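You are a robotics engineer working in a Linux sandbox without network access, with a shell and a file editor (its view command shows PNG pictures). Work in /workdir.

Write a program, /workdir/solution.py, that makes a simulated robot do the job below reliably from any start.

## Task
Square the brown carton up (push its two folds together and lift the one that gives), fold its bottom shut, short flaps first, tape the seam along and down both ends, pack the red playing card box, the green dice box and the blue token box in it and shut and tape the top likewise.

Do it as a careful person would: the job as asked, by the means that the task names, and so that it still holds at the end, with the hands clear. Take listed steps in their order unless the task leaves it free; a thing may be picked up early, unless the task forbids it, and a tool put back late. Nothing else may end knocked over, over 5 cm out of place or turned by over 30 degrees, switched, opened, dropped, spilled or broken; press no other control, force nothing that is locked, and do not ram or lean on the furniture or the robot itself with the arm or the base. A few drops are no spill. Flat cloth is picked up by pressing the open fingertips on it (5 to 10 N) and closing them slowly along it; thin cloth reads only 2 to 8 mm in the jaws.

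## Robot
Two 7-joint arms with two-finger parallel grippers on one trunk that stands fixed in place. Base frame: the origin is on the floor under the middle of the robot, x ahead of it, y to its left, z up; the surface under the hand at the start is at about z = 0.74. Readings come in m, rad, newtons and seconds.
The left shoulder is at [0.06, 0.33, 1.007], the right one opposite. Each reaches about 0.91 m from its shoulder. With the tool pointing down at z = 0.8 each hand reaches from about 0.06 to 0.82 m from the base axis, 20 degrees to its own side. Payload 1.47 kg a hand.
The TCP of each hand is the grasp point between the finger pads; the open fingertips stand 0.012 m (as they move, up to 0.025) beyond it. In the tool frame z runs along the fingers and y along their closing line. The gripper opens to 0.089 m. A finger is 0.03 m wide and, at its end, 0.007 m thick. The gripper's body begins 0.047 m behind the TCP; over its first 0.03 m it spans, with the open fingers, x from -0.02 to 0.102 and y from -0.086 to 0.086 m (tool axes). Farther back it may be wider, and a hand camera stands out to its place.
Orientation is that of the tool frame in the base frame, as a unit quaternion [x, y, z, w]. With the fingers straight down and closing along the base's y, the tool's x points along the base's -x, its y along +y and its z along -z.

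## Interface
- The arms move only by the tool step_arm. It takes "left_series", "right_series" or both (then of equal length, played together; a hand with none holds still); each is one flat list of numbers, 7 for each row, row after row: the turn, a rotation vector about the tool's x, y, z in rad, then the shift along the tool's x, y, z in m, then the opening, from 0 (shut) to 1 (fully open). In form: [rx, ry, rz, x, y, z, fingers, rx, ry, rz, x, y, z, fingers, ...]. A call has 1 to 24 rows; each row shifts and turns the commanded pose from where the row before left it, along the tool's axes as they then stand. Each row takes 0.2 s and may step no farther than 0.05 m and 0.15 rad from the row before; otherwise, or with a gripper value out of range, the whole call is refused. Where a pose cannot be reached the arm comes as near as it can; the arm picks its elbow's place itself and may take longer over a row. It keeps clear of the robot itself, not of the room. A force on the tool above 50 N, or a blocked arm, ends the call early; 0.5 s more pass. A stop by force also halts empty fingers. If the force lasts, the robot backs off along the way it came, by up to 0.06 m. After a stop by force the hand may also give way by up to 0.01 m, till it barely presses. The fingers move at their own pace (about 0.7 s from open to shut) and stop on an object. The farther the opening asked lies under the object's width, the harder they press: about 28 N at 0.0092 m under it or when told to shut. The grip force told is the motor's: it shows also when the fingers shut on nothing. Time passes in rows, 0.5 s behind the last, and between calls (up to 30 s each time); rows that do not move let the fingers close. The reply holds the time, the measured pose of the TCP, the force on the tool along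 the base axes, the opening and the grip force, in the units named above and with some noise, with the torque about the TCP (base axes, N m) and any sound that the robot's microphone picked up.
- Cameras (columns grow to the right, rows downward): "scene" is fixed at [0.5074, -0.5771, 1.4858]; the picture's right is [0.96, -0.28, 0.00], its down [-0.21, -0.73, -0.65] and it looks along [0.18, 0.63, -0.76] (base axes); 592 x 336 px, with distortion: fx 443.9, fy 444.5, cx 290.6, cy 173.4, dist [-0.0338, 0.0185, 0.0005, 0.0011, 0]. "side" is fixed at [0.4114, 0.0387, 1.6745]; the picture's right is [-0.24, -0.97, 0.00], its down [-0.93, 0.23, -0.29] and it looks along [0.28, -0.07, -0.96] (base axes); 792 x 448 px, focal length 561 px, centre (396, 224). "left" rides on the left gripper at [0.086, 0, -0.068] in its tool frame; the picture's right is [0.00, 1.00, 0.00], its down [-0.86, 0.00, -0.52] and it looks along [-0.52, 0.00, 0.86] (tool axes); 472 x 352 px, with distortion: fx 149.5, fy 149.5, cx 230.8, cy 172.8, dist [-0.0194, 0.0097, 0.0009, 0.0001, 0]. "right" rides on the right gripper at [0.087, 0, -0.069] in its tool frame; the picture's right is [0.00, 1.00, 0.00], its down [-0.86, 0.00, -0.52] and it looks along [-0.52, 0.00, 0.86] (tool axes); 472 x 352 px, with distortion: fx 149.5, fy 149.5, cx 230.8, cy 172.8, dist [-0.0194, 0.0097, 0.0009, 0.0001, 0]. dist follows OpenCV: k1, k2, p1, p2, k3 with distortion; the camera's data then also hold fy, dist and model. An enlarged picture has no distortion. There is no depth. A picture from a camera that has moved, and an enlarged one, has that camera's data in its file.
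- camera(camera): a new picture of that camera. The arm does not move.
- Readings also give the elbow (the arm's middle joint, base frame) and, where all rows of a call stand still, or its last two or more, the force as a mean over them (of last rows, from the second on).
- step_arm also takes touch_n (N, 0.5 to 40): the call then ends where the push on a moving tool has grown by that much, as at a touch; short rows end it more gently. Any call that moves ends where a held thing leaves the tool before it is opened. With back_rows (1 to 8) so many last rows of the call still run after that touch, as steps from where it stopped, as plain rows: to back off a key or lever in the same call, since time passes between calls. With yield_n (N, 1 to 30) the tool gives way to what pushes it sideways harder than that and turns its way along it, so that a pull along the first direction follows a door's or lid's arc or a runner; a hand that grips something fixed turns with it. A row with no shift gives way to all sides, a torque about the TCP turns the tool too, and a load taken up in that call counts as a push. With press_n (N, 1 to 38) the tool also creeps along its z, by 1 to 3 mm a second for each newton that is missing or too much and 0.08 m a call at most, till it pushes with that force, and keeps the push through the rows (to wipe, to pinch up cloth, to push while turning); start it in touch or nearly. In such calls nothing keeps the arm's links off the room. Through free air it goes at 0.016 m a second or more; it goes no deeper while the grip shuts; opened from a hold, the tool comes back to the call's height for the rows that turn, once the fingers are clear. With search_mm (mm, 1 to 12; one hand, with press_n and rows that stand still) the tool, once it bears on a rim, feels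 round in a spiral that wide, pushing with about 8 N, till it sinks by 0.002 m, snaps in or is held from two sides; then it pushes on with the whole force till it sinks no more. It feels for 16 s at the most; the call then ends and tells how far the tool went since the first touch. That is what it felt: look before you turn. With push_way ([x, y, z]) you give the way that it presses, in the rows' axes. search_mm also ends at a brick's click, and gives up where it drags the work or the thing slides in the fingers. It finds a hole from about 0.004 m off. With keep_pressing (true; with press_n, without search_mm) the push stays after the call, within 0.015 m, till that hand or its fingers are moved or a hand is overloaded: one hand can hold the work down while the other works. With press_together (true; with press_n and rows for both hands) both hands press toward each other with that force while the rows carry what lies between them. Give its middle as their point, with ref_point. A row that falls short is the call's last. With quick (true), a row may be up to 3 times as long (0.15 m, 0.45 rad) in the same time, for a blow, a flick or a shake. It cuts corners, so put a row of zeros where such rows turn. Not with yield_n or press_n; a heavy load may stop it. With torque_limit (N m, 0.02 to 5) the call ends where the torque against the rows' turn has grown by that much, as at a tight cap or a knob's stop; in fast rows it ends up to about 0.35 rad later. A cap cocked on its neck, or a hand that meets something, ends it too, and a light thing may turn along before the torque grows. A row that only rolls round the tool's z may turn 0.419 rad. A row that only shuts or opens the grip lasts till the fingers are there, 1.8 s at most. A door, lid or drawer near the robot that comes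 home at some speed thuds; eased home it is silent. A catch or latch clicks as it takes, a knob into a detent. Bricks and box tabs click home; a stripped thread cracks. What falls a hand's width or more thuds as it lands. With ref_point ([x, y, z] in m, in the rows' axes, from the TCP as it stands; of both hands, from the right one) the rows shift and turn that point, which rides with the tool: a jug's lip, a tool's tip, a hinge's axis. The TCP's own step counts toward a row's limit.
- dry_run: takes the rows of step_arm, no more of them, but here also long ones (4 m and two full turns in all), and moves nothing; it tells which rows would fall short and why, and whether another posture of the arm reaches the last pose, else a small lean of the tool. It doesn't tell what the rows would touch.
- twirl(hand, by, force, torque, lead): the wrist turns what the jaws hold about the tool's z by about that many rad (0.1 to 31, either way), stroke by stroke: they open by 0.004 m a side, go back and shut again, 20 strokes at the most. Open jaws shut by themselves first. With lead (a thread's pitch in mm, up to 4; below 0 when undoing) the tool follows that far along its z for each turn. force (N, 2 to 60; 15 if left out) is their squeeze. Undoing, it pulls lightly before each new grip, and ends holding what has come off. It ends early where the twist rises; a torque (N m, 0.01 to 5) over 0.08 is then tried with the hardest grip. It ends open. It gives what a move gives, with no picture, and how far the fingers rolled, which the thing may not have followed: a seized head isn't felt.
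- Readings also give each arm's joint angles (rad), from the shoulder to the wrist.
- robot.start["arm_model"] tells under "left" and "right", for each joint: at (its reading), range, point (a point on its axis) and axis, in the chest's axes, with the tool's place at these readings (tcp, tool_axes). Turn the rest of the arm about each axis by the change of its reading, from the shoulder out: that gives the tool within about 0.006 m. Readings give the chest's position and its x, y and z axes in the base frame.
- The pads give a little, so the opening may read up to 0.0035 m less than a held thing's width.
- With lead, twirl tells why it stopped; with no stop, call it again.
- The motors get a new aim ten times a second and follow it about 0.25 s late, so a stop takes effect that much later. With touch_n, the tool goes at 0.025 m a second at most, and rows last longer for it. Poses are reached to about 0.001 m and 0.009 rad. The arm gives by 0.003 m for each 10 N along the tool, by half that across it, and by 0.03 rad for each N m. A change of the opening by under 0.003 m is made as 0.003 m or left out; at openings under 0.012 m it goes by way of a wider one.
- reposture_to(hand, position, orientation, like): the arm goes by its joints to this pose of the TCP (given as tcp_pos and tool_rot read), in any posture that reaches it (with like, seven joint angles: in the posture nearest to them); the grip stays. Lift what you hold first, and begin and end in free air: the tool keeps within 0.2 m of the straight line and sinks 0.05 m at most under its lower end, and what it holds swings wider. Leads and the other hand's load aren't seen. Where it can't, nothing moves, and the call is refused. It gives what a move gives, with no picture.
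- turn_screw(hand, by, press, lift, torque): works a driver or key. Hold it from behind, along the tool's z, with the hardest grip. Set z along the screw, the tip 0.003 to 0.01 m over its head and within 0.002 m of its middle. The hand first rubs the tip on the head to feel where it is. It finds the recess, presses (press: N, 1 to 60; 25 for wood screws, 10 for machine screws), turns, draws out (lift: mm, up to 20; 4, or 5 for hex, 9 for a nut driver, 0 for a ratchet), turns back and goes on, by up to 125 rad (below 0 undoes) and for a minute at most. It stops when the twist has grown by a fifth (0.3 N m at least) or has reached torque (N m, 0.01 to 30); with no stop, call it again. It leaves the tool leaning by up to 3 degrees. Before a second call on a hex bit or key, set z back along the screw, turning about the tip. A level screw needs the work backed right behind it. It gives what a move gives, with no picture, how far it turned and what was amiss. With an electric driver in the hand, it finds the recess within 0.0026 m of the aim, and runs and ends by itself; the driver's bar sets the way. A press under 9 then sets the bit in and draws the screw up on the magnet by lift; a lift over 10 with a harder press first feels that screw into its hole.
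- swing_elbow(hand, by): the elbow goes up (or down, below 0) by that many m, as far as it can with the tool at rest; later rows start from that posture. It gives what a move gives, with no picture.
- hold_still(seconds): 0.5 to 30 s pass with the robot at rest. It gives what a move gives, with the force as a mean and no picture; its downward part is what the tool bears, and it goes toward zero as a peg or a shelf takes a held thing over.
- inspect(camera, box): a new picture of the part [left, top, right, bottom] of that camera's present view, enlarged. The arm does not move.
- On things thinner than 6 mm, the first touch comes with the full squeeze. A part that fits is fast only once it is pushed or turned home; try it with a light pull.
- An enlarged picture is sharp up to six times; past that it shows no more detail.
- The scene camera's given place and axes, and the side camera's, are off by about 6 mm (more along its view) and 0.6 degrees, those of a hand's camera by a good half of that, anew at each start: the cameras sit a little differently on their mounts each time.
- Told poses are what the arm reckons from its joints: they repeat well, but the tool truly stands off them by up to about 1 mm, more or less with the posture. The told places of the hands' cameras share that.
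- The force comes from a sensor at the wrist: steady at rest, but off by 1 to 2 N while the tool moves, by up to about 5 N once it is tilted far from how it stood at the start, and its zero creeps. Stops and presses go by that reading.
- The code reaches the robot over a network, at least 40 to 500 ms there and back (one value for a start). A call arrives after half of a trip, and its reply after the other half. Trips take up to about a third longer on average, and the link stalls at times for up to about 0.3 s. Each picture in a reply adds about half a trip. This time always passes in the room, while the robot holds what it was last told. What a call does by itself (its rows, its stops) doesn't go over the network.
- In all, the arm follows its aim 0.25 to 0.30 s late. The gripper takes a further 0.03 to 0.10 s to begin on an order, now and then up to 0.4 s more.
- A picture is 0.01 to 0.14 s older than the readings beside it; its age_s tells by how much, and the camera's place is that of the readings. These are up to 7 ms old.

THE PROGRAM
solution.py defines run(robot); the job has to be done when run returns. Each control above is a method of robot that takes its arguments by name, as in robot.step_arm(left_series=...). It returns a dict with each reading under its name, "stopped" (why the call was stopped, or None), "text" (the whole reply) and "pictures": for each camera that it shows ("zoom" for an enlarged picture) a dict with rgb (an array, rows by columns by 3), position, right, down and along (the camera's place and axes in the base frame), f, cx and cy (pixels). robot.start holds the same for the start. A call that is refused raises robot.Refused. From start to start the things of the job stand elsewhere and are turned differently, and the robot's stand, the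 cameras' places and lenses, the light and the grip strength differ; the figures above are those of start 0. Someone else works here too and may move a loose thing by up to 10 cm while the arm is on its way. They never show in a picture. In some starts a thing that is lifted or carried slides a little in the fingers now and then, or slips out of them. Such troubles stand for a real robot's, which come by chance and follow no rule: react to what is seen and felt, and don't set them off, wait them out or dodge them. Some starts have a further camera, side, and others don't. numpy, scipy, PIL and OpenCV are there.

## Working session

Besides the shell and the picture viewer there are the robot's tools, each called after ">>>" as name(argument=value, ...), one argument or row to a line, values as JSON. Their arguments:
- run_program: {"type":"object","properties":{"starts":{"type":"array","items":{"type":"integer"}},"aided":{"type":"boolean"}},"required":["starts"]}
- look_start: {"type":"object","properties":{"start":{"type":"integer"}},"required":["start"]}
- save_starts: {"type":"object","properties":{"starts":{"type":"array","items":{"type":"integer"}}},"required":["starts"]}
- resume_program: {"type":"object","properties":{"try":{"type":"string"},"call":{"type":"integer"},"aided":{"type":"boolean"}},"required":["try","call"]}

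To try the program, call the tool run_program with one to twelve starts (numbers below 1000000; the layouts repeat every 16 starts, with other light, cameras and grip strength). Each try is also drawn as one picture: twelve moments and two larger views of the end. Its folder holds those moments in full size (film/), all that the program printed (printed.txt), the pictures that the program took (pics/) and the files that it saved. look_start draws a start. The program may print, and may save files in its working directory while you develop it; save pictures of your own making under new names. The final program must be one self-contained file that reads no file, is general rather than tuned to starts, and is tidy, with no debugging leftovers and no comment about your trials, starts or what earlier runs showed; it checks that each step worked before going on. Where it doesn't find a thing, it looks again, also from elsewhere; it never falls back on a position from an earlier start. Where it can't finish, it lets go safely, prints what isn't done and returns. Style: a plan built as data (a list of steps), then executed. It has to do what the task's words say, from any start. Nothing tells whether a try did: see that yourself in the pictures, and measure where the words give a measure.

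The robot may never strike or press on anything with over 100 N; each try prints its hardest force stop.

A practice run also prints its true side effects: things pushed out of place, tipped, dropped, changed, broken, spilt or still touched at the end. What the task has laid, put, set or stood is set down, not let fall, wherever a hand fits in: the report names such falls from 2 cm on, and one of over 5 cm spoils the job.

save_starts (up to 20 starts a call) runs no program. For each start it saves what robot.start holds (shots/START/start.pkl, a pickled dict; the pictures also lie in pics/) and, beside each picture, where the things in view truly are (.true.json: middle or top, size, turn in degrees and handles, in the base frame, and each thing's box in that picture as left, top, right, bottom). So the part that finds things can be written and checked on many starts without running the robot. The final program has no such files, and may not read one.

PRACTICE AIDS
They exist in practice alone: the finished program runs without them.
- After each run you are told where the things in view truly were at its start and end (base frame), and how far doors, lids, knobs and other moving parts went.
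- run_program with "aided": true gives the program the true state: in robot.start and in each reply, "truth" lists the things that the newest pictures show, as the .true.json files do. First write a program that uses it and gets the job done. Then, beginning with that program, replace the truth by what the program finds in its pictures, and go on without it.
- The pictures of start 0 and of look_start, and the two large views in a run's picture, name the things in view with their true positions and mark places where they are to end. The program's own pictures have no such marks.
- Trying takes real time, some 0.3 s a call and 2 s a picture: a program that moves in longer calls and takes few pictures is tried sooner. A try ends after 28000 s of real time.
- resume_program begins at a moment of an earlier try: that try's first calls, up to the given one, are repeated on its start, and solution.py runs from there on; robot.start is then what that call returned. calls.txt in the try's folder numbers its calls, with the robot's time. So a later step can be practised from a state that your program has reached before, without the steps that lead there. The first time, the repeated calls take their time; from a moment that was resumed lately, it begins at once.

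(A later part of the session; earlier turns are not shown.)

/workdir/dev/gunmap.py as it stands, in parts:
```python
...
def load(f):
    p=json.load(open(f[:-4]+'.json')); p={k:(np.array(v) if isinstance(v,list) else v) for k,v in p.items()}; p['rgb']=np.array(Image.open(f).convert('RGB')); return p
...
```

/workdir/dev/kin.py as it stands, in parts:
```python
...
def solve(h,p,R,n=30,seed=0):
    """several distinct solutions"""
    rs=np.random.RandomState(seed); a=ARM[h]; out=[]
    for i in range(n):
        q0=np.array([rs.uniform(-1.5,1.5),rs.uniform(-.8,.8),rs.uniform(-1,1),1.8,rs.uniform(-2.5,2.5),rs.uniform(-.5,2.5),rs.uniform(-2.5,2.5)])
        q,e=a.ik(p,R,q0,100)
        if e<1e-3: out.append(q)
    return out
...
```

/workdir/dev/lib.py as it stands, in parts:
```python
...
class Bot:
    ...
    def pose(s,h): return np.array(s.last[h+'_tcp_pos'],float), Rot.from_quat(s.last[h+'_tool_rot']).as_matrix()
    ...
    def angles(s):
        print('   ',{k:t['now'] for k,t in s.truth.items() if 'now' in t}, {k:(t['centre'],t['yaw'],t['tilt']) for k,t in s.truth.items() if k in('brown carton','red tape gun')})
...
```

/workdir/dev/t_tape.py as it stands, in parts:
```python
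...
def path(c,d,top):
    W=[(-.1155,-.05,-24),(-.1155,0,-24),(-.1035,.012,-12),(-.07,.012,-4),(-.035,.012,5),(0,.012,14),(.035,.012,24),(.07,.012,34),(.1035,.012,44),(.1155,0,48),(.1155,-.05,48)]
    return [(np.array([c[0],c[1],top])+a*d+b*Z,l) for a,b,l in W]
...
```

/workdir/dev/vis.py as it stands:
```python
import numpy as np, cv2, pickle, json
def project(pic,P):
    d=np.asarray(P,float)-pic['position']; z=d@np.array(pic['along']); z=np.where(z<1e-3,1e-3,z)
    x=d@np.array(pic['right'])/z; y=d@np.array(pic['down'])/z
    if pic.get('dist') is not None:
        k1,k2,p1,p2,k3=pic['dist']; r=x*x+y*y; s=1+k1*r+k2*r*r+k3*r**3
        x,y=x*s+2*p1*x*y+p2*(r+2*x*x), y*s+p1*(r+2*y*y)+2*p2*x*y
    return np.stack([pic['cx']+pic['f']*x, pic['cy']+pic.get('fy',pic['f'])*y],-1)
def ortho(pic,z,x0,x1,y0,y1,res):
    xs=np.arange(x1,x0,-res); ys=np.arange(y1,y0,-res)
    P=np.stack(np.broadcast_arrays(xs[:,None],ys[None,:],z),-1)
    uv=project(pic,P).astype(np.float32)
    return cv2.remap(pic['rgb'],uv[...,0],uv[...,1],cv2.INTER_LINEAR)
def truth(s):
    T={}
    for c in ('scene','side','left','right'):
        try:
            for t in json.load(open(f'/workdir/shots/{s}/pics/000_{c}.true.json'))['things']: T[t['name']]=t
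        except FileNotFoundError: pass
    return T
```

View /workdir/m.png

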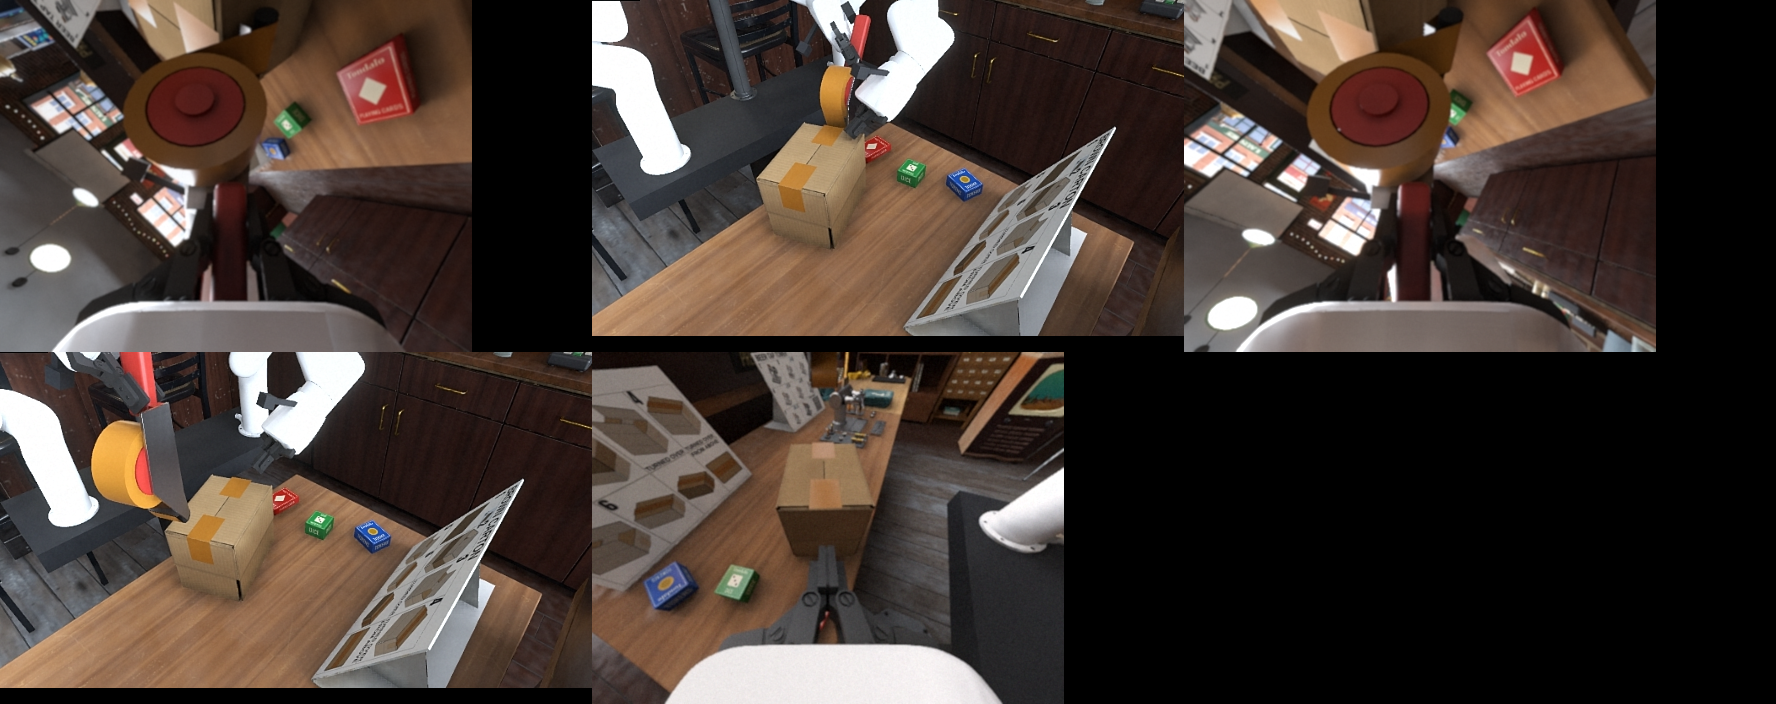

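```bash
cd /workdir
cat dev/layouts.py; python - <<'E'
import sys; sys.path.insert(0,'/workdir/dev')
from vis import *
for s in range(16):
    T=truth(s); st=pickle.load(open(f'/workdir/shots/{s}/start.pkl','rb'))
    f=lambda k:('%.2f %5.2f %4d'%(*T[k]['centre'][:2],T[k]['yaw']) if k in T else '       ?       ')
    print('%2d'%s,'side' if 'side' in st['pictures'] else '    ',' | '.join(f(k) for k in('brown carton','red tape gun','red playing card box','green dice box','blue token box')))
E
cd dev; python layouts.py 0 8
```

```text
import sys; sys.path.insert(0,'/workdir/dev')
from vis import *
res=0.0028; x0,x1,y0,y1=0.15,1.05,-0.85,0.35
tiles=[]
for s in range(int(sys.argv[1]),int(sys.argv[2])):
    st=pickle.load(open(f'/workdir/shots/{s}/start.pkl','rb'))
    im=ortho(st['pictures']['scene'],0.745,x0,x1,y0,y1,res)
    p=st['pictures']['right']; o=ortho(p,0.745,x0,x1,y0,y1,res)
    m=im.sum(-1)==0; im[m]=o[m]
    im=np.ascontiguousarray(im[...,::-1])
    f=lambda x,y:(int((y1-y)/res),int((x1-x)/res))
    for x in np.arange(0.2,1.01,0.1):
        for y in np.arange(-0.8,0.31,0.1): cv2.circle(im,f(x,y),1,(255,255,0),-1)
    cv2.circle(im,f(0.5,0),4,(0,0,255),1)
    cv2.putText(im,str(s),(5,20),0,0.7,(0,255,0),2); tiles.append(im)
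cv2.imwrite('/workdir/m.png',np.vstack([np.hstack(tiles[i:i+4]) for i in range(0,len(tiles),4)]))
 0 side        ?        |        ?        | 0.48  0.17  -72 | 0.48  0.07 -134 | 0.68  0.16 -164
 1 side 0.52 -0.14  -77 | 0.60 -0.49   10 | 0.49  0.04  119 | 0.60  0.04  -63 | 0.72  0.15 -128
 2 side 0.47  0.00  -71 |        ?        | 0.65  0.16  170 | 0.75  0.11   84 | 0.44  0.17  110
 3 side 0.45 -0.32  -99 | 0.51 -0.68   -8 | 0.49 -0.08 -160 | 0.71 -0.18   62 | 0.64 -0.09 -127
 4 side 0.50 -0.10  -89 | 0.54 -0.43   11 | 0.51  0.10 -150 | 0.65  0.08  -76 | 0.76  0.02 -145
 5 side        ?        | 0.49 -0.65    1 | 0.52 -0.11 -139 | 0.62 -0.17  142 | 0.71 -0.19   94
 6 side 0.46 -0.30 -119 |        ?        | 0.38 -0.05  -79 | 0.52 -0.08 -114 | 0.69 -0.06  115
 7 side 0.56 -0.33 -104 | 0.40 -0.65    0 | 0.38 -0.23  163 | 0.51 -0.16  175 | 0.62 -0.10 -142
 8 side 0.57 -0.18 -101 |        ?        | 0.60 -0.01   71 | 0.81 -0.02  -66 | 0.71  0.01   79
 9 side 0.55 -0.09  -97 | 0.72 -0.46  -10 | 0.44  0.09  177 | 0.59  0.08 -167 | 0.70  0.14   75
10 side 0.50 -0.20 -112 |        ?        | 0.50 -0.03   31 | 0.72 -0.21   66 | 0.66 -0.10  173
11 side 0.68 -0.15  -91 |        ?        | 0.43 -0.04  155 | 0.65  0.01  151 | 0.78  0.00  -75
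12 side 0.56 -0.10  -63 |        ?        | 0.44  0.13   11 | 0.56  0.09   60 | 0.65  0.13 -141
13 side        ?        | 0.48 -0.53   15 | 0.39 -0.04  166 | 0.52 -0.04  166 | 0.65  0.00   64
14 side 0.48 -0.12  -60 |        ?        | 0.49  0.09   79 | 0.61  0.09 -105 | 0.71  0.04  151
15 side 0.65 -0.11  -75 |        ?        | 0.54  0.13    7 | 0.48  0.01  -42 | 0.67  0.13   62
```

View /workdir/m.png

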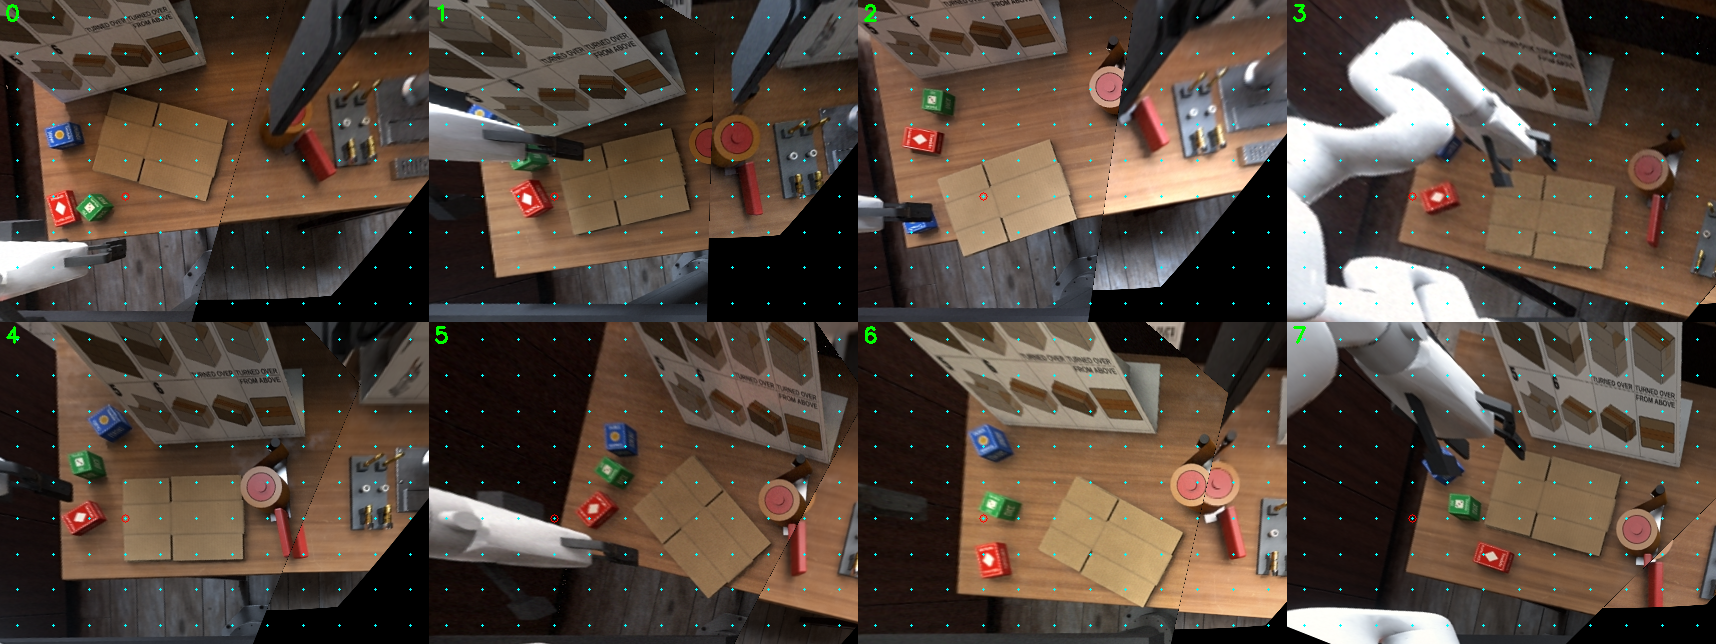

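```bash
cd /workdir; mkdir -p src
cat > src/a_base.py <<'E'
"""Square a flat carton, tape its bottom, pack three boxes and tape its top.

The job is the list PLAN at the end of this file. Everything is found with the two hand
cameras just before it is touched, and every step checks its own result.
Lengths are in metres, angles in degrees unless they are joint angles.
"""
import itertools
from typing import NamedTuple

import cv2
import numpy as np
from scipy.optimize import least_squares
from scipy.spatial.transform import Rotation

X, Y, Z = np.eye(3)
HANDS = ("left", "right")
SIDE = {"left": -1, "right": 1}  # the end of the carton, along its length, that each hand works at
TABLE = 0.74
FULL_OPENING = 0.0888


class Failure(Exception):
    """A step did not work."""


# ---------------------------------------------------------------------------- geometry

def unit(v):
    return np.asarray(v, float) / np.linalg.norm(v)


def cos(degrees):
    return np.cos(np.radians(degrees))


def sin(degrees):
    return np.sin(np.radians(degrees))


def heading(yaw):
    return np.array([cos(yaw), sin(yaw), 0.0])


def yaw_of(v):
    return np.degrees(np.arctan2(v[1], v[0]))


def wrap(angle, period=360.0):
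    return (angle + period / 2) % period - period / 2


def turn_vector(rot):
    return Rotation.from_matrix(rot).as_rotvec()


def turn_matrix(vector):
    return Rotation.from_rotvec(vector).as_matrix()


def tool_axes(z, x):
    """The tool's orientation with its fingers along z and its camera side toward x."""
    z = unit(z)
    x = unit(x - z * (x @ z))
    return np.column_stack([x, np.cross(z, x), z])


def leaning(toward, tilt, camera=None):
    """Fingers down, the wrist tilted toward a level direction; the camera on that side unless given."""
    return tool_axes(-Z * cos(tilt) - toward * sin(tilt), toward if camera is None else camera)


class Pose(NamedTuple):
    """An aim for one hand: the TCP, the tool's axes and the opening from 0 to 1."""
    pos: np.ndarray
    rot: np.ndarray
    grip: float

    def moved(self, shift):
        return self._replace(pos=self.pos + shift)

    def opened(self, grip):
        return self._replace(grip=grip)


class Place(NamedTuple):
    """Where a thing stands on the table."""
    x: float
    y: float
    yaw: float

    @property
    def along(self):
        return heading(self.yaw)

    @property
    def across(self):
        return heading(self.yaw + 90)

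    @property
    def axes(self):
        return np.column_stack([self.along, self.across, Z])

    def at(self, along=0.0, across=0.0, height=0.0):
        return np.array([self.x, self.y, TABLE + height]) + along * self.along + across * self.across

    def world(self, points):
        return np.asarray(points, float) @ self.axes.T + self.at()

    def local(self, points):
        return (np.asarray(points, float) - self.at()) @ self.axes

    def shifted(self, along=0.0, across=0.0, turn=0.0):
        return Place(*self.at(along, across)[:2], self.yaw + turn)

    def toward(self, other, share):
        return Place(*(np.array(self) + share * np.array([other.x - self.x, other.y - self.y, wrap(other.yaw - self.yaw)])))

    def distance(self, other):
        return np.hypot(self.x - other.x, self.y - other.y)


def tip_length(grip):
    """How far the fingertips stand beyond the TCP."""
    return 0.0245 - 0.0122 * grip ** 2


def touching(point, normal, rot, grip, gap=0.0):
    """The pose in which the fingertips meet a surface at a point, or stand off it by a gap."""
    corners = np.array([(x, side * (grip * FULL_OPENING / 2 + y), tip_length(grip) - back)
                        for x in (-0.015, 0.015) for side in (-1, 1)
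                        for y, back in ((0.0, 0.0), (0.006, 0.0), (0.0125, 0.009))]) @ rot.T
    height = corners @ normal
    weight = np.exp((height.min() - height) / 0.002)
    contact = weight @ corners / weight.sum()
    return Pose(point - contact + normal * (contact @ normal - height.min() + gap), rot, grip)


# ---------------------------------------------------------------------------- the arms

class Arm:
    """Kinematics of one arm, used to choose its posture and to tell what it can reach."""

    def __init__(self, hand, model, chest):
        self.hand = hand
        self.rest = np.array(model["at"])
        self.limits = np.array(model["range"])
        self.points = np.array(model["point"]) + chest
        self.axes = np.array([unit(axis) for axis in model["axis"]])
        self.tcp = np.array(model["tcp"]) + chest
        self.rot = Rotation.from_matrix(np.array(model["tool_axes"]).T).as_matrix()
        self.shoulder = self.points[1]

    def forward(self, joints):
        """The TCP, the tool's axes, and a point on each joint's axis with its direction."""
        turns = turn_matrix(self.axes * (joints - self.rest)[:, None])
        rot, shift, points, axes = np.eye(3), np.zeros(3), [], []
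        for point, axis, turn in zip(self.points, self.axes, turns):
            points.append(rot @ point + shift)
            axes.append(rot @ axis)
            shift = shift + rot @ (point - turn @ point)
            rot = rot @ turn
        return rot @ self.tcp + shift, rot @ self.rot, np.array(points), np.array(axes)

    def swivel(self, joints):
        """How far the elbow is swung outward from straight up, in rad."""
        points = self.forward(joints)[2]
        line = unit(points[4] - self.shoulder)
        up = unit(Z - line * line[2])
        elbow = points[3] - self.shoulder
        return np.arctan2(SIDE[self.hand] * elbow @ np.cross(line, up), elbow @ up)

    def stretch(self, pose):
        """Distance from the shoulder to the wrist."""
        return np.linalg.norm(pose.pos - 0.247 * pose.rot[:, 2] - self.shoulder)

    def posture(self, pose, swivel, near):
        """Joint angles for a pose with the elbow swung out, as like `near` as the limits allow; None if out of reach."""
        bearing = np.radians(yaw_of(pose.pos - 0.247 * pose.rot[:, 2] - self.shoulder))
        side = SIDE[self.hand]
        joints = np.array([bearing + 0.8 * side, -0.3, -0.8 * side, 2.0, 0.0, 1.0, 0.0])
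        left_over = self.forward(joints)[1].T @ pose.rot
        joints[6] = np.arctan2(left_over[1, 0] - left_over[0, 1], left_over[0, 0] + left_over[1, 1])
        for _ in range(80):
            pos, rot, points, axes = self.forward(joints)
            swung = self.swivel(joints)
            error = np.r_[pose.pos - pos, 0.3 * turn_vector(pose.rot @ rot.T), 0.1 * (np.radians(swivel) - swung)]
            if np.linalg.norm(error) < 3e-4:
                break
            swing = [(self.swivel(joints + 1e-4 * e) - swung) * 1e3 for e in np.eye(7)[:4]] + [0.0] * 3
            jacobian = np.vstack([np.cross(axes, pos - points).T, 0.3 * axes.T, swing])
            change = jacobian.T @ np.linalg.solve(jacobian @ jacobian.T + 1e-4 * np.eye(7), error)
            joints = joints + change * min(1.0, 0.3 / np.abs(change).max())
        else:
            return None
        twins = []
        for flips in ((), (0,), (4,), (0, 4)):
            twin = joints.copy()
            for first in flips:
                twin[first:first + 3] = twin[first:first + 3] * (1, -1, 1) + (np.pi, 0, np.pi)
            twin = wrap(twin, 2 * np.pi)
            room = np.minimum(twin - self.limits[:, 0], self.limits[:, 1] - twin)
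            if room.min() > 0.02:
                cost = np.sum((twin - near) ** 2 * (0.3, 0.3, 0.3, 0, 1, 1, 0.5)) + 40 * np.sum(np.maximum(0.7 - room, 0) ** 2)
                twins.append((cost, tuple(twin)))
        return np.array(min(twins)[1]) if twins else None
E
cat > dev/t5.py <<'E'
import sys,pickle,time; sys.path.insert(0,'/workdir/src')
from a_base import *
np.set_printoptions(precision=2,suppress=True)
st=pickle.load(open('/workdir/shots/0/start.pkl','rb')); print([k for k in st]); print({k:(v if k!='rgb' else v.shape) for k,v in st['pictures']['left'].items()})
A={h:Arm(h,st['arm_model'][h],np.array(st['chest position'])) for h in HANDS}
for h,y in(('left',0.1),('right',-0.35)):
  for sw in (0,20,40):
    t=time.time(); P=Pose(np.array([0.45,y,1.15]),leaning(-X,20,X),1); q=A[h].posture(P,sw,np.zeros(7)); print(h,q,time.time()-t,A[h].stretch(P),A[h].forward(q)[2][3])
E
python dev/t5.py
```

```text
['stopped', 'text', 't', 'left_tcp_pos', 'left_tool_rot', 'left_wrist_force', 'left_torque', 'left_gripper_width', 'left_grasp_force', 'left_joint angles', 'left_elbow', 'right_tcp_pos', 'right_tool_rot', 'right_wrist_force', 'right_torque', 'right_gripper_width', 'right_grasp_force', 'right_joint angles', 'right_elbow', 'chest position', 'chest axes', 'pictures', 'arm_model']
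{'position': array([0.34, 0.18, 1.15]), 'right': array([0., 1., 0.]), 'down': array([ 0.86, -0.  ,  0.52]), 'along': array([ 0.52,  0.  , -0.86]), 'f': 149.5, 'cx': 230.8, 'cy': 172.8, 'fy': 149.5, 'dist': array([-0.02,  0.01,  0.  ,  0.  ,  0.  ]), 'model': 'radial', 'age_s': 0.032, 'rgb': (352, 472, 3)}
left [ 0.63 -0.3  -0.    1.92 -0.21  1.24  0.67] 0.01500391960144043 0.535787657299302 [0.03 0.35 1.3 ]
left [ 1.44 -0.39 -0.63  1.9  -0.49  1.33  0.89] 0.01471853256225586 0.535787657299302 [0.08 0.41 1.29]
left [ 1.89 -0.58 -0.88  1.88 -0.74  1.49  1.07] 0.01330423355102539 0.535787657299302 [0.14 0.44 1.27]
right [-0.06 -0.55  0.    2.14  0.02  1.21 -0.07] 0.006440639495849609 0.4843226339066493 [-0.05 -0.32  1.28]
right [ 0.45 -0.6  -0.35  2.13 -0.25  1.24  0.16] 0.00605463981628418 0.4843226339066493 [-0.04 -0.4   1.28]
right [ 0.87 -0.73 -0.59  2.11 -0.5   1.34  0.38] 0.006345987319946289 0.4843226339066493 [-0.02 -0.47  1.26]
```

```bash
cd /workdir; ls; ls dev src
```

```text
dev
m.png
m_scene0.png
m_scene1.png
m_side0.png
m_side1.png
m_side2.png
m_side3.png
pics
runs
shots
solution.py
src
start0
dev:
__pycache__
gunmap.py
kin.py
layouts.py
lib.py
mont.py
sk.py
st
t2.py
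t3.py
t4.py
t5.py
t_tape.py
vis.py

src:
a_base.py
```

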